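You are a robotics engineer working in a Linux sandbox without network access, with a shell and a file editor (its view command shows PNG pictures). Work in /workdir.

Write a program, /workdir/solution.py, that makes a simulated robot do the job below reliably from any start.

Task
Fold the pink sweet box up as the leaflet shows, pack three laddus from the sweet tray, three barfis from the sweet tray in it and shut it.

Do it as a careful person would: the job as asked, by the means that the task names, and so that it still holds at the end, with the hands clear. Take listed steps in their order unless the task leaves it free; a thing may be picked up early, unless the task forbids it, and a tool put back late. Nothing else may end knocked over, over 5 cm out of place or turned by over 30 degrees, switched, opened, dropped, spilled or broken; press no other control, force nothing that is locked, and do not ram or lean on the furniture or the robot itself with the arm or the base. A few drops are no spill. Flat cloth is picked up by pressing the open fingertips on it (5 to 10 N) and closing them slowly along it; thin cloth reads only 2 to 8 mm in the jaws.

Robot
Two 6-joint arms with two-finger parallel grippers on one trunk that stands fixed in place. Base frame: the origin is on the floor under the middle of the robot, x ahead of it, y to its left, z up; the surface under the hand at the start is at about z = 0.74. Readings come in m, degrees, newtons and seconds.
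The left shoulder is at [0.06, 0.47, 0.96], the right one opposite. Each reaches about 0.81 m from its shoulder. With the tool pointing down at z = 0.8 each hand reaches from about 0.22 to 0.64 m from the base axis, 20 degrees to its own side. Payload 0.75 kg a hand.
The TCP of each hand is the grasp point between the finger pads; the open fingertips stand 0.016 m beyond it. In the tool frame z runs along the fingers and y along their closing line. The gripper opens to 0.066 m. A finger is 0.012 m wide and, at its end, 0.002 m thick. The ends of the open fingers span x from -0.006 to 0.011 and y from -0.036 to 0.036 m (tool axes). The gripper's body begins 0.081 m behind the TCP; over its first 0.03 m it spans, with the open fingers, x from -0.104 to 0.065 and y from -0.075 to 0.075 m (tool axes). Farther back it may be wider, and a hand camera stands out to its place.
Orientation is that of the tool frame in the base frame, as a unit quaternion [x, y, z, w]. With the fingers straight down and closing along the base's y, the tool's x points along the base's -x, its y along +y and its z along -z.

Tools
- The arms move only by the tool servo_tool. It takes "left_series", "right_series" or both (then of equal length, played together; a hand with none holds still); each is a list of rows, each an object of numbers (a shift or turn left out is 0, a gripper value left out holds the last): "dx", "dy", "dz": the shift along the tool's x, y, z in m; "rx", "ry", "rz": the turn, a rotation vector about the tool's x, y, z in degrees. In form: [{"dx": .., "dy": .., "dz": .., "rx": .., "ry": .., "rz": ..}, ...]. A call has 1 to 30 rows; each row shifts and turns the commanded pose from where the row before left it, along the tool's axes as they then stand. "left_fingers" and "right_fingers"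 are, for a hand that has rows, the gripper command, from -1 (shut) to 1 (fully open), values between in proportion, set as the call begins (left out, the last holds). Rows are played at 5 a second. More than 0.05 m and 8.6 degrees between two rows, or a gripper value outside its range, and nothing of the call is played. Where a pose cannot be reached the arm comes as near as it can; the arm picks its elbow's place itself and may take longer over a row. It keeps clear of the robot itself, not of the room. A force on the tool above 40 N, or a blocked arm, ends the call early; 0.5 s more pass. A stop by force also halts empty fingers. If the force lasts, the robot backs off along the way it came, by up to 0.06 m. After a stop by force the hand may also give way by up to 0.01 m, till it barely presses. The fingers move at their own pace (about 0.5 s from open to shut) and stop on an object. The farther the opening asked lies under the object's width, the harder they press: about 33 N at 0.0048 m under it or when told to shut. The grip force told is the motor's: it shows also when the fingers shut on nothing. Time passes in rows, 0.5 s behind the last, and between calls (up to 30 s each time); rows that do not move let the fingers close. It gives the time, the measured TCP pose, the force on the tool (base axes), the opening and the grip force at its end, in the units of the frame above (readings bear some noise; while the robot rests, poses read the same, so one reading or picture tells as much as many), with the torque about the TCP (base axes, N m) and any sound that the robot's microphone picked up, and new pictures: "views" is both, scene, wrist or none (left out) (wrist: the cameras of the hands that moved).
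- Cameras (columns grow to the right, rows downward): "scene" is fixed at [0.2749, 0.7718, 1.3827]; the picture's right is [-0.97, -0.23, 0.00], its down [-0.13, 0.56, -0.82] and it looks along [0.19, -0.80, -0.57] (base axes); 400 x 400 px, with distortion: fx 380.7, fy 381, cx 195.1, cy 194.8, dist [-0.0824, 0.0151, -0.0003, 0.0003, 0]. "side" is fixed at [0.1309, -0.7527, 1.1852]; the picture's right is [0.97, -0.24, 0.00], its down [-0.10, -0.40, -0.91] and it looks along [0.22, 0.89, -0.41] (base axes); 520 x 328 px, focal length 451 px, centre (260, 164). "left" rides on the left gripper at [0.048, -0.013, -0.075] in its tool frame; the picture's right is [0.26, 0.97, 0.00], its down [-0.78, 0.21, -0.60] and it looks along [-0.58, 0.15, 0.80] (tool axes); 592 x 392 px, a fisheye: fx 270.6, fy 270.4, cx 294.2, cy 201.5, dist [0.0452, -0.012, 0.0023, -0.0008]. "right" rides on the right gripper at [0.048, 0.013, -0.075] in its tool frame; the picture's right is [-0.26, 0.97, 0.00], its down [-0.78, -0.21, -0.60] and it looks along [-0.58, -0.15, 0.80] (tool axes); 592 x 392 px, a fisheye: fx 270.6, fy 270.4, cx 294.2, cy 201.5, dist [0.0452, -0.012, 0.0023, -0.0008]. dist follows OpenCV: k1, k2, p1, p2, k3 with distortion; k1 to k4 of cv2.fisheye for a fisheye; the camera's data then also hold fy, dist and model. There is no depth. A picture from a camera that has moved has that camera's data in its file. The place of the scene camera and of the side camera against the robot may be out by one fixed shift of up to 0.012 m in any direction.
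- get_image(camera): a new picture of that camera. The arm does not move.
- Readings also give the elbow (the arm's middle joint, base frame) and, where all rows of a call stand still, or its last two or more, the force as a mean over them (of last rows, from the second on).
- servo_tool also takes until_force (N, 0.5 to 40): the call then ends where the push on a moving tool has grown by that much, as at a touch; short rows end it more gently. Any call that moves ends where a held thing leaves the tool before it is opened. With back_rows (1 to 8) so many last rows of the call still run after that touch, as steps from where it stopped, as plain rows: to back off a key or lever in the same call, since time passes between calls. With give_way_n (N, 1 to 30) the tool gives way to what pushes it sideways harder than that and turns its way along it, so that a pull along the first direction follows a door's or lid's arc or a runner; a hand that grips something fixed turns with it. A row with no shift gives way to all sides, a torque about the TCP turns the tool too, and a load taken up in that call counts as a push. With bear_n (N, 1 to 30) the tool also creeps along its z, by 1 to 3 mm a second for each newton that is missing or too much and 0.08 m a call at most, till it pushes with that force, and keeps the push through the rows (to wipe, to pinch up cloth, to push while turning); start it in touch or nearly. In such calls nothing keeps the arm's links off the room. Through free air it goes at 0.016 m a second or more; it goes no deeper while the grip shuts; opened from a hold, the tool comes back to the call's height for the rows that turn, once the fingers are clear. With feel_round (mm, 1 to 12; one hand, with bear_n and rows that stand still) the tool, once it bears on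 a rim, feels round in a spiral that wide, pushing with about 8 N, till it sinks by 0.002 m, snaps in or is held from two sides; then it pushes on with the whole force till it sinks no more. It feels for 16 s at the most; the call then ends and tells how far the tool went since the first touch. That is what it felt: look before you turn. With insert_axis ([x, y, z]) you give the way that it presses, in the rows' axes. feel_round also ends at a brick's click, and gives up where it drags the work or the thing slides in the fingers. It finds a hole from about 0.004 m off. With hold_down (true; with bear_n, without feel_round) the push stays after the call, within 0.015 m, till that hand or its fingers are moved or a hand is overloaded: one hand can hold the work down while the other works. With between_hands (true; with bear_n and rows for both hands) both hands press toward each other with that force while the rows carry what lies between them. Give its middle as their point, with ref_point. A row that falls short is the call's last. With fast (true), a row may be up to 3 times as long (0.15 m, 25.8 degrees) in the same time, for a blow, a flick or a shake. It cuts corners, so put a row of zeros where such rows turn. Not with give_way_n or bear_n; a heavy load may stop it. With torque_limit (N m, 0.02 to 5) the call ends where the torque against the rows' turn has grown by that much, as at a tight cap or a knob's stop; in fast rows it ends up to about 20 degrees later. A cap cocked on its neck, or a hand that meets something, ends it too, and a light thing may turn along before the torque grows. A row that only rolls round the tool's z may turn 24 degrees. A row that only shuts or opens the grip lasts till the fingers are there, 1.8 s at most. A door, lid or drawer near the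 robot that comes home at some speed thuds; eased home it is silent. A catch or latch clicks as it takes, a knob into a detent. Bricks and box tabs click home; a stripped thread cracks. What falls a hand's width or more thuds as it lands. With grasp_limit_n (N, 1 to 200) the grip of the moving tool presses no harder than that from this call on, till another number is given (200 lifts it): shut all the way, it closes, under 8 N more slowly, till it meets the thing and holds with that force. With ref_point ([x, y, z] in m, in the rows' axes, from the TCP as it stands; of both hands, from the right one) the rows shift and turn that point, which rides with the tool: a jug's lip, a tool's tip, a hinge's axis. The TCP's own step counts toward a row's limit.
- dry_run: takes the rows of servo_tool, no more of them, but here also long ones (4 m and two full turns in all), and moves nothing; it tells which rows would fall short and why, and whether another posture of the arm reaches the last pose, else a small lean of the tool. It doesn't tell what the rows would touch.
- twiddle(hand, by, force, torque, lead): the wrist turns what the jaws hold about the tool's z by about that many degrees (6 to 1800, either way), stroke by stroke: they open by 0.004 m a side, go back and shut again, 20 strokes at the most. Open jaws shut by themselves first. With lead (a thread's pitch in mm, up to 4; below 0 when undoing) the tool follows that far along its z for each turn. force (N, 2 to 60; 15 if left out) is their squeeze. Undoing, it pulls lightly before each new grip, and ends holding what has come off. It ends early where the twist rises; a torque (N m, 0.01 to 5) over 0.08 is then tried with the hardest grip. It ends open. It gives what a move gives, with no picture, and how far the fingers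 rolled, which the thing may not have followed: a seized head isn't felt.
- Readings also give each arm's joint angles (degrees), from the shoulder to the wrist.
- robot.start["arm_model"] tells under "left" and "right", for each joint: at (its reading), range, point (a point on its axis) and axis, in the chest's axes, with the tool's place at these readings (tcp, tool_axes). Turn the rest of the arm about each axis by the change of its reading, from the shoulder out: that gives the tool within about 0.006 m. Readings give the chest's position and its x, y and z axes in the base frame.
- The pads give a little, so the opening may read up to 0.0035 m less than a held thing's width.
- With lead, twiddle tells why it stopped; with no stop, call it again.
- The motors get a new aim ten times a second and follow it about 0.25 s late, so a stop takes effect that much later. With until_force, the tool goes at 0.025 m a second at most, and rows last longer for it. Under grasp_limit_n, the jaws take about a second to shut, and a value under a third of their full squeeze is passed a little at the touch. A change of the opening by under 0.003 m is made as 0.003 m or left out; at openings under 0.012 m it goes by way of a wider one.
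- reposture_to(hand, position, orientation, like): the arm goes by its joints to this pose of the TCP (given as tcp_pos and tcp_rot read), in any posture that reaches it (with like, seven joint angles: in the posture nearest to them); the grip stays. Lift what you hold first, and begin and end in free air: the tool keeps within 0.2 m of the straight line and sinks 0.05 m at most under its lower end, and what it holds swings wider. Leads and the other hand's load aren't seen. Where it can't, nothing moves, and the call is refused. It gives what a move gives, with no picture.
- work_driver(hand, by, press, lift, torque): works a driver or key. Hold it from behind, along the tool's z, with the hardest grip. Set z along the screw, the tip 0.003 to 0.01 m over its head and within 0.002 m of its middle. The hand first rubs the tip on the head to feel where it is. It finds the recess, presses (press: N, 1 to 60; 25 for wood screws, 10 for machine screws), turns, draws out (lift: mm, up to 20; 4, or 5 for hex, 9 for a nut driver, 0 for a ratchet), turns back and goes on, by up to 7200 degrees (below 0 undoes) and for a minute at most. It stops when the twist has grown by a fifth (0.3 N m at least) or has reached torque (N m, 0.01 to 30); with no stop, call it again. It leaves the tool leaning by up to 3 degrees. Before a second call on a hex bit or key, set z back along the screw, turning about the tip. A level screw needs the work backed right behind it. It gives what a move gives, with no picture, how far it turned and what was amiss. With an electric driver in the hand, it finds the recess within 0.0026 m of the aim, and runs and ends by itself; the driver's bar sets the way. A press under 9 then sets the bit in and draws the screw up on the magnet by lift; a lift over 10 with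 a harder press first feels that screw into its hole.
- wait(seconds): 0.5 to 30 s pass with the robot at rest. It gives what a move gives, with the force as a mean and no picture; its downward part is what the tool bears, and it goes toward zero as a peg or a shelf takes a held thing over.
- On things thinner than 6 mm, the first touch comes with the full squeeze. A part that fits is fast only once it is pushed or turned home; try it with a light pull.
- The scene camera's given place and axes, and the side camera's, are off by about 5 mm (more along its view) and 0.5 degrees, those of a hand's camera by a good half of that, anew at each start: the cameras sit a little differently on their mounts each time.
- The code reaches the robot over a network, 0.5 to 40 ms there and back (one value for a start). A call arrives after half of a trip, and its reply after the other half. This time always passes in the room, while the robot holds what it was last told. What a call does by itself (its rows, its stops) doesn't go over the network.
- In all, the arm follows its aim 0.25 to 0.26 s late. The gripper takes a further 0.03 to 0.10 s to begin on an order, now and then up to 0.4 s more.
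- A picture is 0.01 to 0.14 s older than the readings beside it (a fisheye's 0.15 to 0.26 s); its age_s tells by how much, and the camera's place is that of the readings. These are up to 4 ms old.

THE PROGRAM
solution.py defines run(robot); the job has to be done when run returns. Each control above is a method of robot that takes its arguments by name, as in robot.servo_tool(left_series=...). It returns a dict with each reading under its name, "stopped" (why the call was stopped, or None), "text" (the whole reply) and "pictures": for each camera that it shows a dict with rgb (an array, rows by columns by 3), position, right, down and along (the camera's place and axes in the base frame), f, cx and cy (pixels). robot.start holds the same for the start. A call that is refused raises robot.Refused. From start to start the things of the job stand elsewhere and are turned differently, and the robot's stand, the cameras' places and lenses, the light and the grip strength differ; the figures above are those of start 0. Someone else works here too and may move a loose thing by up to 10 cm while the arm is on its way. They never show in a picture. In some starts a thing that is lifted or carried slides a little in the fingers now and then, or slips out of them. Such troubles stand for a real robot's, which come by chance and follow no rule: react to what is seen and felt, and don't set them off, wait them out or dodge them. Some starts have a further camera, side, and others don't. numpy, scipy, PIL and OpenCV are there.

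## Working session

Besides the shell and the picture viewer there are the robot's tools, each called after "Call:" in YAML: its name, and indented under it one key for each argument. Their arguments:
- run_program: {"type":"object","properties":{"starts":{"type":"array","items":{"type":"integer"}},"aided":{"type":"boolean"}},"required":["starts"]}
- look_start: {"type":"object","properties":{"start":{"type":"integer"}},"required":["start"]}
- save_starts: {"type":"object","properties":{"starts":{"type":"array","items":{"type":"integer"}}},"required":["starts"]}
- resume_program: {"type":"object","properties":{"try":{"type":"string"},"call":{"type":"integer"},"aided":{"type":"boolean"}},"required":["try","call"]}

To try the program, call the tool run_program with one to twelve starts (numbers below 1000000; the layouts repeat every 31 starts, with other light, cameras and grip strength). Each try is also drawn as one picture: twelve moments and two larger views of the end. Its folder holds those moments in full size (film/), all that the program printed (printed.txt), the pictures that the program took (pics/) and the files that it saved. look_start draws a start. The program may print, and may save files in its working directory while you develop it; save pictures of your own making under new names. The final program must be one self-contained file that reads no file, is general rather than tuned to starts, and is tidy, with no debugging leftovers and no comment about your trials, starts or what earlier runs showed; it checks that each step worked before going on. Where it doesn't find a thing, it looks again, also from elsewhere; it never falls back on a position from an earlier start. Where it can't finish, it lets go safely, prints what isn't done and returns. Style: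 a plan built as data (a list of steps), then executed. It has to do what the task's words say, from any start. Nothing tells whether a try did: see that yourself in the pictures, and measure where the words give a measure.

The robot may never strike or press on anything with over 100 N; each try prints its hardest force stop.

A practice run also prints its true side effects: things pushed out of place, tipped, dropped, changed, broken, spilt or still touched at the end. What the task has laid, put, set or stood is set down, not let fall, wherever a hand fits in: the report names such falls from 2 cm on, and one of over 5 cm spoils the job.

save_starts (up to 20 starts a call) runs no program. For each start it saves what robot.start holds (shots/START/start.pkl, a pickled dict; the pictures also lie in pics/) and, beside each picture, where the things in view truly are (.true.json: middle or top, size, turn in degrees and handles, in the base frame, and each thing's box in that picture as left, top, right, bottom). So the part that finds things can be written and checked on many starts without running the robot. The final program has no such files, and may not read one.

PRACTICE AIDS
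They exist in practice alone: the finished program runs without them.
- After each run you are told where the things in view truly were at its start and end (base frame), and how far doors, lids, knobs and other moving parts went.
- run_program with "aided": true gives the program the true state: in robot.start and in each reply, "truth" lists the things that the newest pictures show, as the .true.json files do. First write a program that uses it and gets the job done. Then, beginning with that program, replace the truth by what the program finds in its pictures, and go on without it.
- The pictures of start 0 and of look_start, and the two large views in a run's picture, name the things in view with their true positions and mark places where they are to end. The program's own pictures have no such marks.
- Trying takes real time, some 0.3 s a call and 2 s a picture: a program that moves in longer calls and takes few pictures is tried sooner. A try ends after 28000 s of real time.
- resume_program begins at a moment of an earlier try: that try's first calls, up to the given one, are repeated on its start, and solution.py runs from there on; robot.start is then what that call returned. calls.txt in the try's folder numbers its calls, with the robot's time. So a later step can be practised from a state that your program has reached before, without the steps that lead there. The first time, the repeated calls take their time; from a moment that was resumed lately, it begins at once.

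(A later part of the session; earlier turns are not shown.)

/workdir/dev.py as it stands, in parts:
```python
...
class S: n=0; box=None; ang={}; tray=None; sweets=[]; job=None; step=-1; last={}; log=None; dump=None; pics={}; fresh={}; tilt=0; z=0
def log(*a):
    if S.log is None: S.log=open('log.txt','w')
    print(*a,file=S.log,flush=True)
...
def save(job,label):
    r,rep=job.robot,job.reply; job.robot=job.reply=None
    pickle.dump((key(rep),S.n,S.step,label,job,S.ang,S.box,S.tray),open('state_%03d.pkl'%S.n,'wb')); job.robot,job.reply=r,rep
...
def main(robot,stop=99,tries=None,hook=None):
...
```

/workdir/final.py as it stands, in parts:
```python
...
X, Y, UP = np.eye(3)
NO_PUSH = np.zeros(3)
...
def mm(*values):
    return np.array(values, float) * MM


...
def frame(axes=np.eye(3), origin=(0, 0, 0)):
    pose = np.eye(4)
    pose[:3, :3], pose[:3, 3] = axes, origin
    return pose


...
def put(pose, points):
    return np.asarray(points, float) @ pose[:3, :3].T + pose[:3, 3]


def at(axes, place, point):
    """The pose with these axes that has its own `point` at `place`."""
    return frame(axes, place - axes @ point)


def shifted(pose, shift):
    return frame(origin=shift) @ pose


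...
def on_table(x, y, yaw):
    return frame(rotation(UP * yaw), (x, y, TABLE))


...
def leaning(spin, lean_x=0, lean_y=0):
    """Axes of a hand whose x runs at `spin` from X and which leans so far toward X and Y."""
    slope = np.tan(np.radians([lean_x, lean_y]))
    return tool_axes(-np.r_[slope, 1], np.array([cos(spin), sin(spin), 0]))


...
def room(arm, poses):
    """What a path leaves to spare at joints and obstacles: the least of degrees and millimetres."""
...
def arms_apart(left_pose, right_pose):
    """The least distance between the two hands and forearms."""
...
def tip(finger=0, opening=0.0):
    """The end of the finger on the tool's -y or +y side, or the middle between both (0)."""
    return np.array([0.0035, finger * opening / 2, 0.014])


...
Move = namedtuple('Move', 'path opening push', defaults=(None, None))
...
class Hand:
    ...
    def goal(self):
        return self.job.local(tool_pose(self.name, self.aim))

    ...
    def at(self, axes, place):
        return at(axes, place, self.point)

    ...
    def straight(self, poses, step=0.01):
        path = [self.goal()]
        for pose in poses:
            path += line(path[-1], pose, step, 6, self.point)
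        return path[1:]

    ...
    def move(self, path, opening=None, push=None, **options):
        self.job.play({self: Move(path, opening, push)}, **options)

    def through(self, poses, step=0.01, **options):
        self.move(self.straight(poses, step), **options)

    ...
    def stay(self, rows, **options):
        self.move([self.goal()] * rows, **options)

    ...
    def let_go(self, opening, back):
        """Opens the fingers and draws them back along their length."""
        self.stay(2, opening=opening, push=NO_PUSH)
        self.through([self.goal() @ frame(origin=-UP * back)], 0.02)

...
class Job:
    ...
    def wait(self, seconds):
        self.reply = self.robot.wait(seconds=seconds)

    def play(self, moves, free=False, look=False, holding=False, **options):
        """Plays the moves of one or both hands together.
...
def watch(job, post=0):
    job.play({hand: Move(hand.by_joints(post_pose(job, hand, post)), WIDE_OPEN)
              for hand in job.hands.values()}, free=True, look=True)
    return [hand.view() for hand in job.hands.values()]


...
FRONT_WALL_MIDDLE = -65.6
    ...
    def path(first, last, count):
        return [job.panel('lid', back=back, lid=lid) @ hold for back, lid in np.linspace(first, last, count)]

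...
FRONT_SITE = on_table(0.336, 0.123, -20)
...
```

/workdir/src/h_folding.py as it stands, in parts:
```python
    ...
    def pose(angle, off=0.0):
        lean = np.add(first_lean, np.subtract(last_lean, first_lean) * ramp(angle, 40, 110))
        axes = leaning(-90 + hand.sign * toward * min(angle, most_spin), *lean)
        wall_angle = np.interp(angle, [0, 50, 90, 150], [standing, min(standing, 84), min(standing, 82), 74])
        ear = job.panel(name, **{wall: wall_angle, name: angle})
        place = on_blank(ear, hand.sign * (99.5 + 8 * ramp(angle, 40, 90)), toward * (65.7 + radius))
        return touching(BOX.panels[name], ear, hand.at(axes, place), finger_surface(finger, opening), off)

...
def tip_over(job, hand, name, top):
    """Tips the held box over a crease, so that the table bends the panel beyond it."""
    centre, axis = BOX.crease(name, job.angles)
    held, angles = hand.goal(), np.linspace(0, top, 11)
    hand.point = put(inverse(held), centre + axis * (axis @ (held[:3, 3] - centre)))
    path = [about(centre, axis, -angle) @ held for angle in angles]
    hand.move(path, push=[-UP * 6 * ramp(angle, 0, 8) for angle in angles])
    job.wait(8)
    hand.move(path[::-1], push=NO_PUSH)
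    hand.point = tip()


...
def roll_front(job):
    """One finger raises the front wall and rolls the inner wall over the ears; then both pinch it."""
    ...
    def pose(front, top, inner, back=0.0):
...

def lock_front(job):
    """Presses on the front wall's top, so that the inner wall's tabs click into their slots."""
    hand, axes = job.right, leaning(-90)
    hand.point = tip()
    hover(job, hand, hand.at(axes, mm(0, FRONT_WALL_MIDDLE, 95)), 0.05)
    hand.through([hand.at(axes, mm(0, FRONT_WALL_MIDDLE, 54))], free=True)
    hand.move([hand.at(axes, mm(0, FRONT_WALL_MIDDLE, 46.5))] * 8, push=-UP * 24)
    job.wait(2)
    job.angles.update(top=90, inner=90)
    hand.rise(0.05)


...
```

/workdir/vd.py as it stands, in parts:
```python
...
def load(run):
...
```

```bash
cd /workdir && tail -32 runs/041_start0/log.txt | cut -c1-260; echo; cat runs/042_start0/log.txt | cut -c1-260 | head -30; echo; cat runs/043_start0/log.txt | cut -c1-260 | head -30
```

```text
resumed 136 284.2 284.2 [ 0.1 -0.1  0.2 -0.1  0.  -0.2]
137 r roll over e-1.2,-1.7,-1.8|0.3 F-1,-2,0 o53.6 0.1 346,115,741,-25  
138 r roll down e-0.3,-0.0,-1.2|0.3 F-2,-2,0 o53.6 0.0 346,115,741,-25  
139 r wall e2.3,1.2,4.9|0.9 F-3,-5,2 o53.6 0.1 347,117,741,-25 inner=12 top=48 front=85 fearR=92 fearL=89 
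140 r top e2.6,2.1,3.8|0.9 F-1,-1,5 o54.0 1.0 347,117,741,-25 top=73 inner=17 fearR=94 fearL=91 
141 r inner190 e0.2,-2.7,-1.2|0.2 F-2,-5,6 o40.0 0.2 347,117,741,-25 top=92 front=82 fearR=89 fearL=89 
142 r inner205 e0.4,-2.5,-2.0|0.5 F-2,-3,8 o40.3 0.5 347,117,741,-25 top=82 inner=43 front=84 
143 r inner220 e-1.3,-5.9,-9.8|1.2 F-1,-2,4 o32.6 1.0 347,117,741,-25 front=88 inner=60 top=94 
144 r inner235 e-0.2,-3.5,-7.9|0.6 F-0,1,7 o29.2 2.5 347,117,741,-25 inner=62 top=96 
145 r inner247 e1.1,-0.2,-4.0|0.4 F2,4,6 o23.7 4.5 347,116,741,-25  
146 r deep e1.6,0.5,0.5|0.7 F-2,-2,15 o23.7 9.7 347,116,741,-25  
147 r squeeze e1.3,-0.1,0.8|0.5 F3,6,0 o8.1 24.3 347,116,741,-25 inner=108 front=90 top=72 
148 wait 2 347,116,742,-25 
149 r let go e2.0,1.0,4.1|0.6 F-0,-2,-0 o25.2 0.1 347,116,741,-25 inner=104 top=74 
150 r rise e0.2,-3.3,-3.3|0.4 F-1,0,-1 o25.2 0.1 347,116,741,-25 top=75 inner=104 
151 l ease e0.4,-2.5,1.1|0.6 F-0,-0,-3 o0.0 25.8 347,115,741,-25  
152 l rise e-0.1,-1.7,0.7|0.3 F-0,-0,-3 o0.0 25.9 347,115,741,-25  
153 l park e0.7,-2.2,0.1|0.5 F3,-1,-0 o0.0 25.9 347,115,741,-25 sideR=88 sideL=88 
154 r park e0.5,0.1,0.1|0.5 F1,2,-0 o25.2 0.1 347,115,741,-25  
155    look scene 347,115,741,-25  | front=90 top=76 inner=103 sideL=88 fearL=90 bearL=81 sideR=88 fearR=90 bearR=81
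156    look side 347,115,741,-25  | front=90 top=76 inner=103 sideL=88 fearL=90 bearL=81 sideR=88 fearR=90 bearR=81

resumed 156 314.3 314.4 [ 0.1 -0.1  0.2 -0.7  0.1 -0.4]
157 l grip over e0.5,1.2,3.1|0.4 F-4,3,0 o40.0 0.1 347,115,741,-25  
158 l grip down e2.2,-0.4,2.1|0.3 F1,-2,1 o40.0 0.1 347,115,741,-25  
159 l grip e2.0,-0.2,1.2|0.2 F-0,0,7 o8.1 32.9 348,118,742,-25 inner=104 
160 l tip e-0.1,-0.4,-0.8|0.7 F-4,3,7 o8.9 33.3 377,183,810,-25,tilt87 top=79 inner=102 front=90 back=87 {'heard': 'click, click'}
161 wait 8 378,183,811,-25,tilt87 back=87
162 l tip back e-1.1,-1.6,1.9|0.4 F-2,3,3 o8.5 32.7 343,118,742,-24 top=78 inner=103 front=90 bearR=84 
163 l shift e2.0,-1.4,2.2|0.7 F2,-4,2 o8.1 33.1 315,88,742,-88  
164 l let go e0.2,-0.5,1.2|0.3 F1,-2,-1 o35.2 0.0 315,88,741,-88 inner=101 
165 l rise e-0.4,0.9,-1.5|0.3 F-1,-0,-1 o35.2 0.1 315,88,741,-88  
166 l park e-0.2,-1.5,-2.0|0.3 F3,-1,1 o35.2 0.0 315,88,741,-88 bearL=84 
167    look scene 315,88,741,-88  | front=90 top=78 inner=101 back=87 sideL=89 fearL=90 bearL=84 sideR=89 fearR=90 bearR=84
168    look side 315,88,741,-88  | front=90 top=78 inner=101 back=87 sideL=89 fearL=90 bearL=84 sideR=89 fearR=90 bearR=84

resumed 156 314.3 314.4 [ 0.1 -0.1  0.2 -0.7  0.1 -0.4]
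157 l pin over e0.5,1.6,2.4|0.5 F-4,3,-0 o0.0 25.6 347,115,741,-25  
158 l pin near e1.2,-0.2,2.5|0.5 F1,-1,4 o0.0 26.2 347,115,742,-25 top=76 inner=102 
159 l pin press e1.3,-0.1,1.9|0.4 F-1,1,11 o0.0 25.6 347,115,741,-25 top=81 inner=98 {'heard': 'click, click'}
160 l p16 e1.3,-0.0,1.6|0.4 F1,1,16 o0.0 25.7 347,115,741,-25 top=83 inner=96 
161 l p26 e1.6,0.3,0.6|0.4 F0,0,21 o0.0 26.1 347,115,741,-25 top=90 inner=89 
162 l ease e0.7,0.1,1.1|0.3 F1,-1,-2 o0.0 25.7 347,116,742,-25  
163 l rise e-0.1,0.8,-1.1|0.3 F-0,-1,-2 o0.0 26.0 347,116,742,-25  
164    look left 347,116,742,-25  | front=89 top=90 inner=89 sideL=89 fearL=90 bearL=81 sideR=89 fearR=90 bearR=81
165    look scene 347,116,742,-25  | front=89 top=90 inner=89 sideL=89 fearL=90 bearL=81 sideR=89 fearR=90 bearR=81
166    look side 347,116,742,-25  | front=89 top=90 inner=89 sideL=89 fearL=90 bearL=81 sideR=89 fearR=90 bearR=81
167 l grip over e1.8,-0.5,1.7|0.3 F1,-1,0 o40.0 0.1 347,116,742,-25  
168 l grip down e0.8,0.3,1.4|0.3 F1,-1,2 o40.0 0.1 347,116,742,-25  
169 l grip e0.5,0.3,0.6|0.1 F0,1,6 o8.5 33.0 348,119,742,-25 inner=90 
170 l tip e0.8,-0.2,-0.2|0.5 F-5,3,8 o8.9 32.4 382,188,811,-24,tilt91 top=87 inner=94 front=90 back=91 bearR=90 
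171 wait 8 382,188,811,-24,tilt91 
172 l tip back e-0.8,-0.8,1.6|0.5 F-4,3,4 o8.5 33.2 345,119,742,-24 top=86 inner=95 front=90 bearR=85 bearL=85 
clock: 346.1
left_tcp_pos: [0.3236, 0.0552, 0.7816]
left_tcp_rot: [0.173, 0.984, -0.022, -0.021]
left_wrist_force: [-3.5, 3.3, 4.4]
left_wrist_torque: [-0.01, 0.21, 0.05]
left_opening: 0.0085
left_grip_force: 33.2
left_joint angles: [56.2, 40.9, 0.0, 82.8, 4.2, 56.1, 33.9]
left_elbow: [0.1949, 0.269, 1.148]
right_tcp_pos: [0.3257, -0.2194, 0.9332]
right_tcp_rot: [-0.014, 1.0, 0.016, -0.008]
right_wrist_force: [-0.6, -1.1, 0.6]
right_wrist_torque: [0.07, -0.02, 0.01]
```

```bash
cd /workdir && ls runs/058_start0/film runs/058_start0/pics | head -40; python - <<'E'
import json
d=json.load(open('shots/0/pics/000_scene.true.json')) if __import__('os').path.exists('shots/0/pics/000_scene.true.json') else None
import glob
print(glob.glob('shots/0/**/*.json',recursive=True))
for e in (d or []): print(e)
E
```

```text
runs/058_start0/film:
00_464s.png
01_464s.png
02_464s.png
03_489s.png
04_489s.png
05_489s.png
06_489s.png
07_489s.png
08_489s.png
09_507s.png
10_507s.png
11_507s.png

runs/058_start0/pics:
228_left.json
228_left.png
228_right.json
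228_right.png
229_left.json
229_left.png
233_right.json
233_right.png
252_left.json
252_left.png
252_right.json
252_right.png
['shots/0/pics/000_left.json', 'shots/0/pics/000_side.true.json', 'shots/0/pics/000_scene.json', 'shots/0/pics/000_scene.true.json', 'shots/0/pics/000_right.true.json', 'shots/0/pics/000_left.true.json', 'shots/0/pics/000_side.json', 'shots/0/pics/000_right.json']
time_s
things
```

```bash
cd /workdir && python - <<'E'
import json
d=json.load(open('shots/0/pics/000_scene.true.json'))
for e in d['things']: print(json.dumps(e)[:420])
E
ls start0/pics
```

```text
{"name": "pink sweet box", "centre": [0.381, 0.105, 0.741], "size": [0.183, 0.138, 0.003], "yaw": -58.0, "tilt": 0, "foot_top_z": [0.74, 0.743], "box": [177, 225, 259, 290]}
{"name": "laddu", "centre": [0.314, -0.228, 0.76], "size": [0.036, 0.036, 0.033], "yaw": -97.0, "tilt": 0, "foot_top_z": [0.744, 0.777], "box": [252, 174, 264, 186]}
{"name": "pink sweet box inside", "top": [0.383, 0.106, 0.743], "size": [0.156, 0.101], "yaw": -58.0}
{"name": "laddu", "centre": [0.464, -0.22, 0.76], "size": [0.036, 0.036, 0.033], "yaw": -177.0, "tilt": 0, "foot_top_z": [0.744, 0.777], "box": [203, 169, 215, 181]}
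{"name": "laddu", "centre": [0.389, -0.224, 0.76], "size": [0.036, 0.036, 0.033], "yaw": -137.0, "tilt": 0, "foot_top_z": [0.744, 0.777], "box": [227, 171, 239, 183]}
{"name": "barfi", "centre": [0.46, -0.144, 0.754], "size": [0.036, 0.036, 0.02], "yaw": 89.0, "tilt": 0, "foot_top_z": [0.744, 0.764], "box": [198, 183, 213, 197]}
{"name": "barfi", "centre": [0.385, -0.148, 0.754], "size": [0.036, 0.036, 0.02], "yaw": 94.0, "tilt": 0, "foot_top_z": [0.744, 0.764], "box": [224, 186, 237, 199]}
{"name": "barfi", "centre": [0.31, -0.152, 0.754], "size": [0.036, 0.036, 0.02], "yaw": 99.0, "tilt": 0, "foot_top_z": [0.744, 0.764], "box": [250, 189, 263, 202]}
{"name": "sweet tray", "centre": [0.387, -0.186, 0.747], "size": [0.17, 0.25, 0.014], "yaw": 93.0, "tilt": 0, "foot_top_z": [0.74, 0.754], "box": [186, 168, 274, 209]}
{"name": "pink sweet box front wall", "centre": [0.304, 0.056, 0.741], "moves": "turns", "axis": [-0.53, 0.85, 0.0], "pivot": [0.323, 0.069, 0.741], "now": -0.0, "shut_open": [90.0, 0.0], "box": [227, 222, 277, 274]}
{"name": "pink sweet box wall top", "centre": [0.282, 0.043, 0.741], "moves": "turns", "axis": [-0.53, 0.85, 0.0], "pivot": [0.285, 0.045, 0.741], "now": -0.0, "shut_open": [90.0, 0.0], "box": [244, 222, 278, 269]}
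{"name": "pink sweet box inner wall", "centre": [0.26, 0.029, 0.741], "handles": [[0.248, 0.022, 0.741]], "moves": "turns", "axis": [-0.53, 0.85, 0.0], "pivot": [0.279, 0.041, 0.741], "now": 0.0, "shut_open": [90.0, 0.0], "box": [246, 219, 293, 268]}
{"name": "pink sweet box left front ear", "centre": [0.241, 0.152, 0.741], "handles": [[0.227, 0.132, 0.741]], "moves": "turns", "axis": [-0.53, 0.85, 0.0], "pivot": [0.265, 0.168, 0.741], "now": -0.0, "shut_open": [90.0, 0.0], "box": [258, 269, 287, 288]}
{"name": "pink sweet box left side", "centre": [0.321, 0.202, 0.741], "moves": "turns", "axis": [0.85, 0.53, 0.0], "pivot": [0.333, 0.183, 0.741], "now": 0.0, "shut_open": [90.0, 0.0], "box": [203, 274, 266, 304]}
{"name": "pink sweet box right front ear", "centre": [0.362, -0.041, 0.741], "handles": [[0.341, -0.05, 0.741]], "moves": "turns", "axis": [-0.53, 0.85, 0.0], "pivot": [0.387, -0.027, 0.741], "now": -0.0, "shut_open": [90.0, 0.0], "box": [220, 213, 246, 225]}
{"name": "pink sweet box right side", "centre": [0.442, 0.008, 0.741], "moves": "turns", "axis": [-0.85, -0.53, 0.0], "pivot": [0.43, 0.028, 0.741], "now": 0.0, "shut_open": [90.0, 0.0], "box": [173, 216, 226, 236]}
000_left.json
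000_left.png
000_right.json
000_right.png
000_scene.json
000_scene.png
000_side.json
000_side.png
```

View /workdir/runs/058_start0/pics/252_right.png

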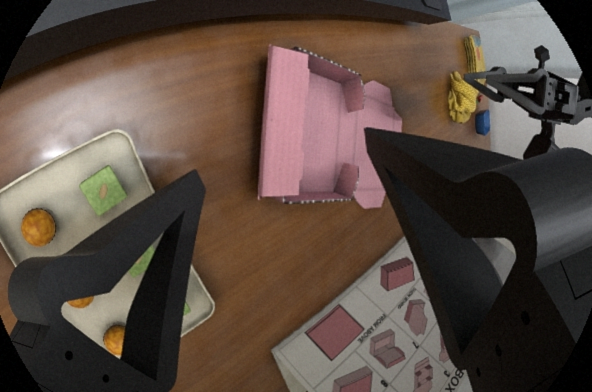

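```bash
cd /workdir && tail -32 runs/058_start0/calls.txt | cut -c1-160; cat vd.py; cat src/d_vision.py
```

```text
175 444.9 s servo_tool
176 446.5 s servo_tool
177 447.8 s servo_tool
178 450.6 s servo_tool
179 459.1 s wait
180 461.8 s servo_tool
181 463.0 s servo_tool
182 464.1 s servo_tool
183 466.8 s servo_tool
184 470.2 s servo_tool
185 472.4 s servo_tool
186 473.8 s servo_tool
187 474.7 s servo_tool
188 477.4 s servo_tool
189 479.1 s servo_tool
190 484.8 s servo_tool
191 485.9 s servo_tool
192 486.9 s servo_tool
193 488.3 s servo_tool
194 489.3 s servo_tool
195 490.2 s servo_tool
196 491.4 s servo_tool
197 493.0 s servo_tool
198 495.5 s wait
199 497.2 s servo_tool
200 498.7 s wait
201 500.0 s servo_tool
202 501.0 s servo_tool
203 502.1 s servo_tool
204 503.0 s servo_tool
205 504.2 s servo_tool
206 507.1 s servo_tool
"""vision dumps: load(run) -> list of dicts; show(d) draws the fit"""
IDX={}
import json,pickle,glob,sys,os
import final as F
from final import *
np.set_printoptions(suppress=True,precision=1,linewidth=200)
def load(run):
    out=[]
    for d in sorted(glob.glob('/workdir/runs/%s*'%run)):
        if not os.path.exists(d+'/vision.pkl'): continue
        f=open(d+'/vision.pkl','rb')
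        while True:
            try: x=pickle.load(f); x['run']=os.path.basename(d); out.append(x)
            except EOFError: break
    return out
def pic(l,d):
    if d['run'] not in IDX: IDX[d['run']]=[(f[:-4]+'png',np.r_[j['position'],j['along'],j.get('age_s',0)]) for f in sorted(glob.glob('/workdir/runs/%s/pics/*.json'%d['run'])) if 'true' not in f for j in [json.load(open(f))]]
    k=np.r_[l['position'],l['along'],l.get('age_s',0)]; f=min(IDX[d['run']],key=lambda e:np.abs(e[1]-k).sum())[0]; l['path']=f
    return dict(l,rgb=cv2.imread(f)[...,::-1].copy())
def views(d): return [View(pic(l,d),*p) for l,*p in d['views']]
def draw(v,shape,pose,angles,cam=None,scale=1.6):
    cam=v.pose if cam is None else cam
    im=cv2.resize(v.lens['rgb'][...,::-1],None,fx=scale,fy=scale,interpolation=cv2.INTER_CUBIC); e=v.edges(shape,pose,angles,cam); o,c,s=v.match(shape.colour,e,3)
    for p,oo,cc,ss,ol in zip(e.pixel,o,c,s,e.outline):
        col=(128,128,128) if not ss else (0,255,0) if cc>.3 and abs(oo)<2.5 else (0,0,255) if ol else (255,128,0)
        cv2.circle(im,tuple(np.int32((p+.5)*scale-.5)),1,col,-1)
    return cv2.rotate(im,cv2.ROTATE_180)
def show(ds,cols=2,scale=1.2,prior=False):
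    ims=[]
    for d in ds:
        fit=Fit(*d['fit'])
        for v,c in zip(views(d),fit.cameras):
            sh=TRAY if d.get('shape')=='tray' else BOX
            im=draw(v,sh,d['pose'],d['angles'],None,scale) if prior else draw(v,sh,fit.pose,fit.angles,c,scale)
            cv2.putText(im,'%s %d %s m%d s%.2f'%(d['run'],d['n'],d['tag'][:30],fit.matched,fit.support),(3,14),0,.5,(0,255,255),1); ims.append(im)
    while len(ims)%cols: ims.append(ims[0]*0)
    cv2.imwrite('/workdir/v/m.png',np.vstack([np.hstack(ims[i:i+cols]) for i in range(0,len(ims),cols)]))
if __name__=='__main__':
    D=load(sys.argv[1]); show([[d for d in D if d['n']==int(n) and 'fit' in d][-1] for n in sys.argv[2:]])
# ---------------------------------------------------------------------------------------- seeing

WORK_AREA = grid((0.14, 0.62), (-0.46, 0.52), (0, 0), step=0.005)[::2]
Edges = namedtuple('Edges', 'panel point pixel normal outline')
Fit = namedtuple('Fit', 'pose angles cameras information matched support')


def sample(image, pixels):
    pixels = pixels.astype(np.float32)
    return cv2.remap(image, pixels[..., 0], pixels[..., 1], cv2.INTER_LINEAR)


def camera_pose(picture):
    left, _, right = np.linalg.svd(np.c_[picture['right'], picture['down'], picture['along']])
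    return frame(left @ right, picture['position'])


class View:
    """A picture, the pose of its camera, and what each pixel seems to show."""

    def __init__(self, picture, pose, fingers=()):
        self.lens, self.pose, self.fingers = picture, pose, fingers
        free = np.ones(picture['rgb'].shape[:2], np.float32)
        for finger in fingers:
            cv2.fillConvexPoly(free, cv2.convexHull(np.int32(self.pixels(finger))), 0)
        colours = cv2.GaussianBlur(picture['rgb'].astype(np.float32), (0, 0), 0.8)
        self.logs = np.log(colours + 12)
        red, green, blue = np.moveaxis(self.logs, -1, 0)
        pink, warm, light = red + blue - 2 * green, red - blue, colours.sum(-1)
        wood = (warm > 0.3) & (np.abs(pink) < 0.14) & (light > 90)
        wood_warm, wood_light = 0.58, 250
        if wood.sum() > 500:
            wood &= warm > np.percentile(warm[wood], 92) - 0.22
            wood_warm, wood_light = np.median(warm[wood]), np.median(light[wood])
        card = free * ramp(pink, 0.12, 0.2) * ramp(light, 55, 85)
        sweet = free * ramp(-pink, 0.22, 0.32) * ramp(light, 70, 110)
        laddu = sweet * ramp(warm - wood_warm, 0, 0.15)
        other = free * (1 - card) * (1 - sweet)
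        table = other * ramp(warm - wood_warm, -0.28, -0.16) * ramp(light, 50, 80)
        pale = (other - table) * ramp(light / wood_light, 1.2, 1.5)
        background = table + cv2.morphologyEx(pale, cv2.MORPH_OPEN, np.ones((9, 9)))
        known = card + sweet + table + pale
        self.shows = {'card': card, 'tray': pale + sweet, 'laddu': laddu, 'barfi': sweet - laddu}
        self.around = {'card': background, 'tray': table + card,
                       'laddu': known - laddu, 'barfi': known - sweet + laddu}
        self.near = {colour: cv2.dilate(self.shows[colour], np.ones((7, 7)))
                     for colour in ('card', 'tray')}
        self.votes = {colour: (self.shows[colour] - self.around[colour])[::2, ::2].copy()
                      for colour in self.shows}
        # The floor and the leaflet are pale too: only what stands out counts for the tray.
        self.votes['tray'] -= np.maximum(cv2.blur(self.votes['tray'], (61, 61)), 0)

    def pixels(self, points, camera=None):
        x, y, z = put(inverse(self.pose if camera is None else camera), points).T
        lens, k = self.lens, self.lens.get('dist')
        if lens.get('model') == 'fisheye':
            radius = np.hypot(x, y) + 1e-12
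            angle = np.arctan2(radius, z)
            gain = angle / radius * np.polyval([*k[::-1], 1], np.minimum(angle, 1.5) ** 2)
            u, v = x * gain, y * gain
        else:
            u, v = x / np.maximum(z, 0.01), y / np.maximum(z, 0.01)
            if k is not None:
                gain = np.polyval([k[4], k[1], k[0], 1], np.minimum(u * u + v * v, 1))
                u, v = u * gain, v * gain
        return np.c_[lens['f'] * u + lens['cx'], lens.get('fy', lens['f']) * v + lens['cy']]

    def cover(self, colour, outlines):
        """Pixels of this colour, less those of the background, inside these outlines."""
        votes = self.votes[colour]
        mask = np.zeros(votes.shape, np.uint8)
        for outline in outlines:
            cv2.fillPoly(mask, [np.int32(outline * 8)], 1, shift=4)
        return 4 * cv2.mean(votes, mask)[0] * cv2.countNonZero(mask)

    def cover_shape(self, colour, pose, rims):
        pixels = self.pixels(put(pose, np.concatenate(rims)))
        return self.cover(colour, np.split(pixels, np.cumsum([len(rim) for rim in rims])[:-1]))

    def outline(self, sweet):
        pixels = self.pixels(put(sweet.pose, KINDS[sweet.kind].hull))
        return cv2.convexHull(pixels.astype(np.float32))

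    def places(self, colour, height):
        """The places of the work area, at this height over the table, that show this colour."""
        points = WORK_AREA + UP * (TABLE + height)
        return points[sample(self.shows[colour], self.pixels(points)[None])[0] > 0.5]

    def edges(self, shape, pose, angles, camera):
        """The points where a panel should stand out from what lies behind it."""
        frames = {name: pose @ part for name, part in shape.frames(angles).items()}
        stack, eye = np.array(list(frames.values()))[shape.edge_panel], camera[:3, 3]
        axes, face = stack[:, :3, :3], stack[:, :3, 2]
        points = np.einsum('nij,nj->ni', axes, shape.edge_points) + stack[:, :3, 3]
        outward = np.einsum('nij,nj->ni', axes, shape.edge_normals)
        along = np.cross(face, outward)
        across = unit(np.cross(points - eye, along))
        across *= np.sign((across * outward).sum(1))[:, None]
        skin = np.sign((across * face).sum(1))[:, None] * shape.thickness / 2
        points = points + face * skin

        def nearest(offset, margin=0.0):
            depths = shape.depths(frames, eye, points + across * offset, margin)
            depths[shape.edge_panel, np.arange(len(points))] = np.inf
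            return depths.min(0)

        behind = np.minimum(nearest(0.002), nearest(0.005))
        pixel = self.pixels(points, camera)
        normal = unit(self.pixels(points + along * MM, camera) - pixel)[:, ::-1] * [1, -1]
        normal *= np.sign((normal * (self.pixels(points + across * MM, camera) - pixel)).sum(1))[:, None]
        framed = ((pixel > 3) & (pixel < np.array(self.logs.shape[1::-1]) - 4)).all(1)
        keep = framed & (behind > 0.006) & (nearest(0, 0.0015) > -0.004)
        return Edges(shape.edge_panel[keep], (shape.edge_points + UP * skin)[keep], pixel[keep],
                     normal[keep], np.isinf(behind[keep]))

    def match(self, colour, edges, reach):
        """For each edge point: how far off the picture's edge is, how clear, and if it is in sight."""
        if not len(edges.pixel):
            return np.zeros((3, 0))
        offsets = np.arange(-reach, reach + 1.0)

        def profile(image, shift):
            return sample(image, edges.pixel[:, None] + edges.normal[:, None] * (offsets + shift)[:, None])

        before, change, after = (length(profile(self.logs, shift + 1) - profile(self.logs, shift - 1))
                                 for shift in (-1, 0, 1))
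        near, around = self.near[colour], self.around[colour]
        beyond = np.where(edges.outline[:, None], profile(around, 3), profile(near, 6))
        clear = (profile(near, -5) * (1 - profile(around, -3)) * beyond * ramp(change, 0.04, 0.3)
                 * (change >= before) * (change > after))
        best = np.arange(len(clear)), (clear * np.exp(-0.7 * (offsets / reach) ** 2)).argmax(1)
        peak = (after - before) / (2 * (2 * change - before - after) + 1e-6)
        sight = np.minimum(profile(near + around, -6), profile(near + around, 6))[:, reach]
        return offsets[best[1]] + np.clip(peak[best], -1, 1), clear[best], sight > 0.5


def climb(score, start, steps, rounds):
    """Pattern search for the greatest score; returns it and its place."""
    best, steps = np.array(start, float), np.diag(steps)
    value = score(best)
    for _ in range(rounds):
        while True:
            trials = best + np.r_[steps, -steps]
            values = [score(trial) for trial in trials]
            if max(values) <= value:
                break
            best, value = trials[np.argmax(values)], max(values)
        steps = steps / 2
    return value, best


def fit_area(views, shape, angles, guesses, stride):
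    """The poses, each near a guess, in which the shape best covers its colour; the best first."""
    rims = shape.rims(angles)
    middle = np.concatenate(rims).mean(0) * [1, 1, 0]

    def pose(place):
        return on_table(*place) @ frame(origin=-middle)

    def score(place):
        return sum(view.cover_shape(shape.colour, pose(place), rims) for view in views)

    results = [climb(score, (*put(guess, middle)[:2], yaw_of(guess)), (stride, stride, 400 * stride), 4)
               for guess in guesses]
    poses = []
    for _, place in sorted(results, key=lambda result: -result[0]):
        if not any(is_near(pose(place), other, 0.02, 12) for other in poses):
            poses.append(pose(place))
    return poses


def search_box(views, angles):
    """The likeliest poses of the box in the whole work area."""
    places = np.concatenate([view.places('card', 0.01) for view in views])
    if len(places) < 40:
        return []
    middle = BOX.points(np.eye(4), angles).mean(0) * [1, 1, 0]
    guesses = [on_table(*np.median(places, axis=0)[:2], yaw) @ frame(origin=-middle)
               for yaw in range(0, 360, 30)]
    return fit_area(views, BOX, angles, guesses, 0.02)[:3]


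def likeness(views, shape, pose, angles):
    """How well the pictures show the shape like this, by its area and by its edges."""
    total = 0
    for view in views:
        _, clear, sight = view.match(shape.colour, view.edges(shape, pose, angles, view.pose), 3)
        total += view.cover_shape(shape.colour, pose, shape.rims(angles)) + 30 * (clear - 0.45)[sight].sum()
    return total


def fit_edges(views, shape, pose, angles, spreads, reaches, pose_spread=(0.01, 4),
              camera_spread=(0.001, 0.25)):
    """Lays the shape's edges on those in the pictures; the spreads tell how far each part may give."""
    scale = np.r_[np.repeat(pose_spread, (2, 1)), list(spreads.values()),
                  np.tile(np.repeat(camera_spread, 3), len(views))]

    def state(x):
        place, turns, errors = np.split(x * scale, [3, 3 + len(spreads)])
        return (shifted(pose @ frame(rotation(UP * place[2])), (*place[:2], 0)),
                {**angles, **{name: angles[name] + turn for name, turn in zip(spreads, turns)}},
                [frame(rotation(error[3:]) @ view.pose[:3, :3], view.pose[:3, 3] + error[:3])
                 for view, error in zip(views, errors.reshape(-1, 6))])

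    def across(x, all_edges):
        moved, turned, cameras = state(x)
        frames, out = moved @ np.array(list(shape.frames(turned).values())), []
        for view, camera, edges in zip(views, cameras, all_edges):
            stack = frames[edges.panel]
            points = np.einsum('nij,nj->ni', stack[:, :3, :3], edges.point) + stack[:, :3, 3]
            out.append((view.pixels(points, camera) * edges.normal).sum(1))
        return np.concatenate(out)

    x, prior = np.zeros(len(scale)), np.eye(len(scale))
    for reach in reaches:
        moved, turned, cameras = state(x)
        all_edges = [view.edges(shape, moved, turned, camera) for view, camera in zip(views, cameras)]
        offset, clear, sight = np.concatenate(
            [view.match(shape.colour, edges, reach) for view, edges in zip(views, all_edges)], axis=1)
        outline = np.concatenate([edges.outline for edges in all_edges])
        here = across(x, all_edges)
        slopes = np.array([across(x + 0.01 * step, all_edges) - here for step in prior]).T / 0.01
        change = np.zeros(len(x))
        for _ in range(4):
            miss = offset - slopes @ change
            weight = clear * np.where(outline, 0.4, 0.1) / (1 + (miss / max(reach / 4, 1)) ** 2)
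            information = slopes.T @ (slopes * weight[:, None]) + prior
            change = np.linalg.solve(information, slopes.T @ (weight * offset) - x)
        x = x + change
    matched = (clear > 0.3) & (np.abs(miss) < 2.5) & (sight > 0)
    return Fit(*state(x), information / np.outer(scale, scale), matched.sum(),
               matched[outline].sum() / max(sight[outline].sum(), 1))


def loose_creases(angles):
    return {name: 2 for name, angle in angles.items() if angle}


def fit_box(views, pose, angles, ranges):
    """The box near `pose`; `ranges` gives (least, most) for the creases whose angles are in doubt."""
    angles = dict(angles)
    spreads = {**loose_creases(angles), **dict.fromkeys(ranges, 12)}
    pose = fit_area(views, BOX, angles, [pose], 0.008)[0]
    for _ in range(2 if ranges else 1):
        if ranges:
            pose = fit_edges(views, BOX, pose, angles, spreads, (10, 6, 4)).pose
        for name, (least, most) in ranges.items():
            angles[name] = max([angles[name], *np.arange(least, most + 1, 5.0)], key=lambda angle: likeness(
                views, BOX, pose, {**angles, name: angle}))
        fit = fit_edges(views, BOX, pose, angles, spreads, (10, 6, 4, 3))
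        pose = fit.pose
        angles.update({name: fit.angles[name] for name in ranges})
    return fit._replace(angles=angles)


def fit_camera(view, guess):
    """Where the camera truly is, as the flat blank near `guess` tells."""
    pose = fit_area([view], BOX, FLAT, [guess], 0.016)[0]
    return fit_edges([view], BOX, pose, FLAT, {}, (24, 16, 10, 6, 4, 3), (1e-5, 1e-3), (0.02, 4))


def is_good(fit):
    return fit.matched >= 20 and fit.support >= 0.55


def fit_tray(view, guess):
    """The tray near `guess`, or round the sweets on it, or wherever it is; None if it is not seen."""
    sweets = np.r_[view.places('laddu', 0.02), view.places('barfi', 0.02)]
    middles = [sweets.mean(0)[:2]] if len(sweets) else []
    middles += list(product((0.35, 0.47), (-0.3, -0.18, -0.06)))
    everywhere = [on_table(*middle, yaw) for middle in middles for yaw in (0, 60, 120)]
    for guesses in ([] if guess is None else [[guess]]) + [everywhere[:3], everywhere]:
        pose = fit_area([view], TRAY, {}, guesses, 0.016)[0]
        fit = fit_edges([view], TRAY, pose, {}, {}, (14, 8, 5, 3))
        if is_good(fit):
            return fit.pose
    return None


def fit_sweet(view, kind, place):
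    """The sweet of this kind near `place`, and the share of its outline that its colour fills."""
    def sweet(x):
        return Sweet(kind, shifted(on_table(*x), UP * TRAY_FLOOR))

    def score(x):
        return view.cover(kind, [view.outline(sweet(x))])

    turns, turn_step = ((0, 30, 60), 16) if kind == 'barfi' else ((0,), 0)
    value, best = max((climb(score, (*place[:2], yaw), (0.006, 0.006, turn_step), 5) for yaw in turns),
                      key=lambda result: result[0])
    return sweet(best), value / max(cv2.contourArea(view.outline(sweet(best))), 1)


def find_sweets(view, kind):
    places, found = view.places(kind, TRAY_FLOOR + KINDS[kind].height / 2), []
    while len(places) >= 12:
        crowd = cKDTree(places).query_ball_point(places, 0.016, return_length=True)
        if crowd.max() < 12:
            break
        start = places[crowd.argmax()]
        sweet, share = fit_sweet(view, kind, start)
        if share > 0.35 and all(length(gap(sweet.pose, other.pose)[:2]) > 0.025 for other in found):
            found.append(sweet)
        places = places[length(places - start) > 0.026]
    return found
```

```bash
cd /workdir && cat > /tmp/s1.py <<'E'
import sys; sys.path.insert(0,'/workdir')
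from final import *
B=FRONT_SITE; res=[]
boxes=[B, on_table(.346,.128,-24), on_table(.328,.116,-16)]
for xr,lr in ((0,0),(20,0),(40,0),(20,10),(40,10),(20,18),(40,18)):
    R=at(leaning(180,lr,0),mm(xr,-65.6,14),tip())
    rr=min(room('right',[b@R]) for b in boxes); best=[]
    for xl,spin,lx,ly in product((-75,-60),range(-180,180,30),(0,-10,-20,-30),(0,10,20,30)):
        L=at(leaning(spin,lx,ly),mm(xl,-63.5,48),tip())
        r=min(room('left',[b@L]) for b in boxes)
        if r<0: continue
        d=arms_apart(B@L,B@R)*1e3
        best.append((round(d),xl,spin,lx,ly,round(r)))
    best.sort(reverse=True)
    print(xr,lr,round(rr),best[:4],[b for b in best if abs(b[2])==90][:3],[b for b in best if np.hypot(b[3],b[4])<23][:3])
E
python /tmp/s1.py; cat dry2.py | head -60
```

```text
0 0 -1 [(11, -75, 90, -20, 0, 1), (9, -75, -120, -20, 0, 1), (8, -75, 120, -20, 0, 1), (7, -75, 90, 0, 30, 10)] [(11, -75, 90, -20, 0, 1), (7, -75, 90, 0, 30, 10), (7, -75, -90, 0, 0, 24)] [(11, -75, 90, -20, 0, 1), (9, -75, -120, -20, 0, 1), (8, -75, 120, -20, 0, 1)]
20 0 -1 [(23, -75, 90, -20, 0, 1), (18, -75, -120, -20, 10, 0), (16, -75, 120, -20, 0, 1), (15, -60, 90, -20, 0, 5)] [(23, -75, 90, -20, 0, 1), (15, -60, 90, -20, 0, 5), (10, -75, 90, -10, 0, 11)] [(23, -75, 90, -20, 0, 1), (18, -75, -120, -20, 10, 0), (16, -75, 120, -20, 0, 1)]
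40 0 -2 [(30, -75, -120, -20, 0, 1), (29, -75, 120, -20, 0, 1), (29, -75, 90, -20, 0, 1), (26, -75, -120, -20, 10, 0)] [(29, -75, 90, -20, 0, 1), (25, -60, 90, -20, 0, 5), (17, -75, 90, -10, 0, 11)] [(30, -75, -120, -20, 0, 1), (29, -75, 120, -20, 0, 1), (29, -75, 90, -20, 0, 1)]
20 10 -4 [(24, -75, 90, -20, 0, 1), (22, -75, 120, -20, 0, 1), (22, -75, -120, -20, 0, 1), (20, -75, -120, -20, 10, 0)] [(24, -75, 90, -20, 0, 1), (16, -60, 90, -20, 0, 5), (9, -75, 90, -10, 20, 5)] [(24, -75, 90, -20, 0, 1), (22, -75, 120, -20, 0, 1), (22, -75, -120, -20, 0, 1)]
40 10 -9 [(41, -75, 90, -20, 0, 1), (33, -75, 120, -20, 0, 1), (33, -75, -120, -20, 0, 1), (31, -75, -120, -20, 10, 0)] [(41, -75, 90, -20, 0, 1), (28, -60, 90, -20, 0, 5), (20, -75, 90, -10, 20, 5)] [(41, -75, 90, -20, 0, 1), (33, -75, 120, -20, 0, 1), (33, -75, -120, -20, 0, 1)]
20 18 -15 [(39, -75, 90, -20, 0, 1), (30, -75, -120, -20, 0, 1), (29, -75, 120, -20, 0, 1), (27, -75, -120, -20, 10, 0)] [(39, -75, 90, -20, 0, 1), (25, -60, 90, -20, 0, 5), (18, -75, 90, -10, 20, 5)] [(39, -75, 90, -20, 0, 1), (30, -75, -120, -20, 0, 1), (29, -75, 120, -20, 0, 1)]
40 18 -15 [(58, -75, 90, -20, 0, 1), (47, -75, 120, -20, 0, 1), (47, -75, -120, -20, 0, 1), (45, -75, -120, -20, 10, 0)] [(58, -75, 90, -20, 0, 1), (44, -60, 90, -20, 0, 5), (38, -75, 90, -10, 0, 11)] [(58, -75, 90, -20, 0, 1), (47, -75, 120, -20, 0, 1), (47, -75, -120, -20, 0, 1)]
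"""offline: runs the plan kinematically on a layout and prints tight margins"""
import sys,tr,traceback
import final as F
from final import *
np.set_printoptions(suppress=True,precision=1,linewidth=200)
def tpose(th,n):
    b=[e for e in th if e['name']==n]
    return on_table(*b[0]['centre'][:2],b[0]['yaw']) if b else None
def tray_of(th):
    T=tpose(th,'sweet tray')
    if T is not None: return T
    l,b=[np.mean([e['centre'] for e in th if e['name']==n],0) for n in('laddu','barfi')]
    return on_table(*(l+b)[:2]/2,np.degrees(np.arctan2(*(b-l)[1::-1])))
BODY=HAND_BODY[HAND_BODY[:,2]<-.0805]
FILL={n:(lambda G:G[p.outside(G)<1e-9])(grid(*zip(p.corners.min(0)[:2],p.corners.max(0)[:2]),(0,0),step=.005)[::2]) for n,p in BOX.panels.items()}
LOW=np.radians([-175,-104,22,-175,5,-175]); HIGH=np.radians([175,70,178,175,126,175])
LIM=dict(jump=8,q2=2,q3=3,q4=8,q5=10,q6=8,arms=20,plat=12,table=25,box=12,leaf=12,fing=6)
class Rb:
    class Refused(Exception): pass
STAT={}
def play(job,moves,free=False,look=False,holding=False,**k):
    m={}; low=lambda k,v:m.__setitem__(k,min(m.get(k,1e9),v)); fr=BOX.frames(job.angles)
    st=[f.name for f in traceback.extract_stack() if f.filename.endswith('final.py')]; tag='>'.join(st)
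    cl=np.concatenate([put(job.box@fr[n],FILL[n]) for n in fr]); bx=cKDTree(cl)
    for h,mv in moves.items():
        if mv.opening is not None: h.w=mv.opening
        h.push=job.box[:3,:3]@h.pushes(mv)[-1]
    for i in range(max(len(v.path) for v in moves.values())):
        for h,mv in moves.items():
            q=joints_for(h.name,job.box@mv.path[min(i,len(mv.path)-1)]); low('jump',30-np.degrees(np.abs(q-h.aim).max())); h.aim=q
            for j in range(1,6): low('q%d'%(j+1),np.degrees(min(q[j]-LOW[j],HIGH[j]-q[j])))
            T=tool_pose(h.name,q); b=put(T,BODY); f=put(T,np.r_[finger_surface(-1,h.w),finger_surface(1,h.w)][::3]); P=np.r_[b,f]
            low('plat',1e3*np.hypot(np.maximum(P[:,0]-.18,0),np.maximum(P[:,2]-.835,0)).min()); low('table',1e3*(b[:,2].min()-TABLE)); low('box',1e3*bx.query(b)[0].min())
            low('leaf',1e3*((.625-P[:,0])*.94+(P[:,2]-.74)*.34).min())
            if 'swing' in st or 'watch' in st: low('fing',1e3*min(bx.query(f)[0].min(),f[:,2].min()-TABLE))
        low('arms',1e3*arms_apart(*(tool_pose(h.name,h.aim) for h in job.hands.values())))
    job.calls+=1
    bad={k:round(v) for k,v in m.items() if v<LIM[k]}
    if bad: job.bad.append(' '.join(['  ',job.step,''.join(h.name[0] for h in moves),tag.replace('>move','').replace('>through',''),str(bad)]))
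F.Job.play=play; F.Job.wait=lambda j,s:None
F.Hand.joints=lambda h:h.aim; F.Hand.check_hold=lambda *a:None; F.Hand.view=lambda h:h.job
_rd=F.Hand.reading; F.Hand.reading=lambda h,n:.035 if n=='opening' else _rd(h,n)
F.inspect=lambda job,r=None:F.watch(job); F.sight_box=lambda *a:None
F.fit_tray=lambda job,g:job.T if g is None else g
F.fit_edges=lambda v,s,p,*a:Fit(p,{},0,0,100,1); F.fit_camera=lambda *a:Fit(0,{},0,0,0,1)
def find_sweets(job,kind):
    S=[Sweet(kind,job.tray@frame(rotation(UP*5*(y//75)),mm(-37.5 if kind=='laddu' else 37.5,y,4))) for y in(-75,0,75)]
    n=job.n[kind]; S.sort(key=lambda one:length(gap(one.pose,job.box)[:2]))
    return S[n:]+[Sweet(kind,job.box@frame(origin=np.r_[s,0])) for s in SLOTS[kind][:n]]
F.find_sweets=find_sweets; F.fit_sweet=lambda job,k,p:(min(find_sweets(job,k),key=lambda s:length(s.pose[:3,3]-p)),1)
def survey(job):
    F.watch(job)
    for h in job.hands.values():
        c=job.calls; F.sight_blank(job,h,0); job.info.append('%s%d'%(h.name[0],job.calls-c-1))
def dry(s,skip=lambda i,st:False,jit=None):
    rb=Rb(); rb.start=tr.start(s); job=Job(rb); th=tr.truth(s); job.box=tpose(th,'pink sweet box'); job.T=tray_of(th); job.calls=0; job.bad=[]; job.info=[]; job.n=dict(laddu=0,barfi=0)
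    for h in job.hands.values(): h.w=.066
    for i,st in enumerate(PLAN):
        job.step='%d'%i
        if skip(i,st): continue
```

```bash
cd /workdir && cat ed.py build
python - <<'E'
from ed import *
s=open('src/h_folding.py').read()
a=s.index("    hand.point = tip()\n    hand.move([hand.at(leaning(180), mm(0, FRONT_WALL_MIDDLE, 16))]")
b=s.index("def lock_front")
s=s[:a]+"\n\n"+s[b:]
open('src/h_folding.py','w').write(s)
E
cat > x1.py <<'E'
from dev import *
def hook(job):
    F.roll_front(job); h=job.right; h.point=tip(); W=FRONT_WALL_MIDDLE
    P=lambda z,l=0:h.at(leaning(180,0,l),mm(0,W,z))
    def tell(t): log('--',t,'z %.1f'%(put(h.pose(),tip())[2]*1e3),S.ang['front'],S.ang['top'],S.ang['inner'],job.sounds)
    h.move([P(20)]*5,opening=0,push=-UP*3); job.wait(1); tell('squeezed')
    h.stay(3,opening=.012,push=NO_PUSH); h.through([P(30)],.004); h.stay(4,opening=0); tell('regrip'); save(job,'regrip')
    z=put(h.pose(),tip())[2]*1e3
    h.move([P(z)]*6,push=-UP*26); job.wait(2); tell('push')
    if not job.sounds:
        h.move([P(z,2.5),P(z,5)],push=[-UP*22]*2); tell('roll 5'); job.wait(1); tell('')
    if not job.sounds:
        h.move([P(z,5)]*3,push=-UP*22+Y*8); tell('inward'); job.wait(1); tell('')
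    if not job.sounds:
        d=-Y*.05
        job.play({e:Move([e.goal()]*2,None,NO_PUSH) for e in(h,job.left)})
        job.play({e:Move(e.straight([shifted(e.goal(),d)],.008)) for e in(h,job.left)}); job.box=job.box@frame(origin=d); tell('shifted')
        h.stay(3,push=-UP*20)
        for l in(10,15,20):
            if not job.sounds: h.move([P(z,l-2.5),P(z,l)]); tell('roll %d'%l)
    h.stay(2,push=NO_PUSH); h.let_go(.025,.06); job.left.let_go(.025,.06); watch(job); tell('end')
E
./build; cat > solution.py <<'E'
import sys; sys.path.insert(0,'/workdir')
import dev,x1
def run(robot): dev.main(robot,hook=x1.hook)
E
```

```text
import glob
def sub(f,*pairs):
    f=glob.glob('/workdir/src/'+f+'*')[0]; s=open(f).read()
    for a,b in zip(pairs[::2],pairs[1::2]):
        assert s.count(a)==1,(f,a,s.count(a)); s=s.replace(a,b)
    open(f,'w').write(s)
def redef(f,name,new):
    """replaces a top-level def"""
    import re
    f=glob.glob('/workdir/src/'+f+'*')[0]; s=open(f).read()
    m=re.search(r'^def %s\(.*?(?=^\S|\Z)'%name,s,re.S|re.M); assert m,name
    body=m.group(0); tail=body[len(body.rstrip('\n')):]
    open(f,'w').write(s[:m.start()]+new.strip('\n')+(tail if new.strip() else '')+s[m.end():])
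#!/bin/bash
cd /workdir; python - <<'P'
import glob
open('final.py','w').write('\n\n'.join(open(f).read() for f in sorted(glob.glob('src/*.py'))))
P
```

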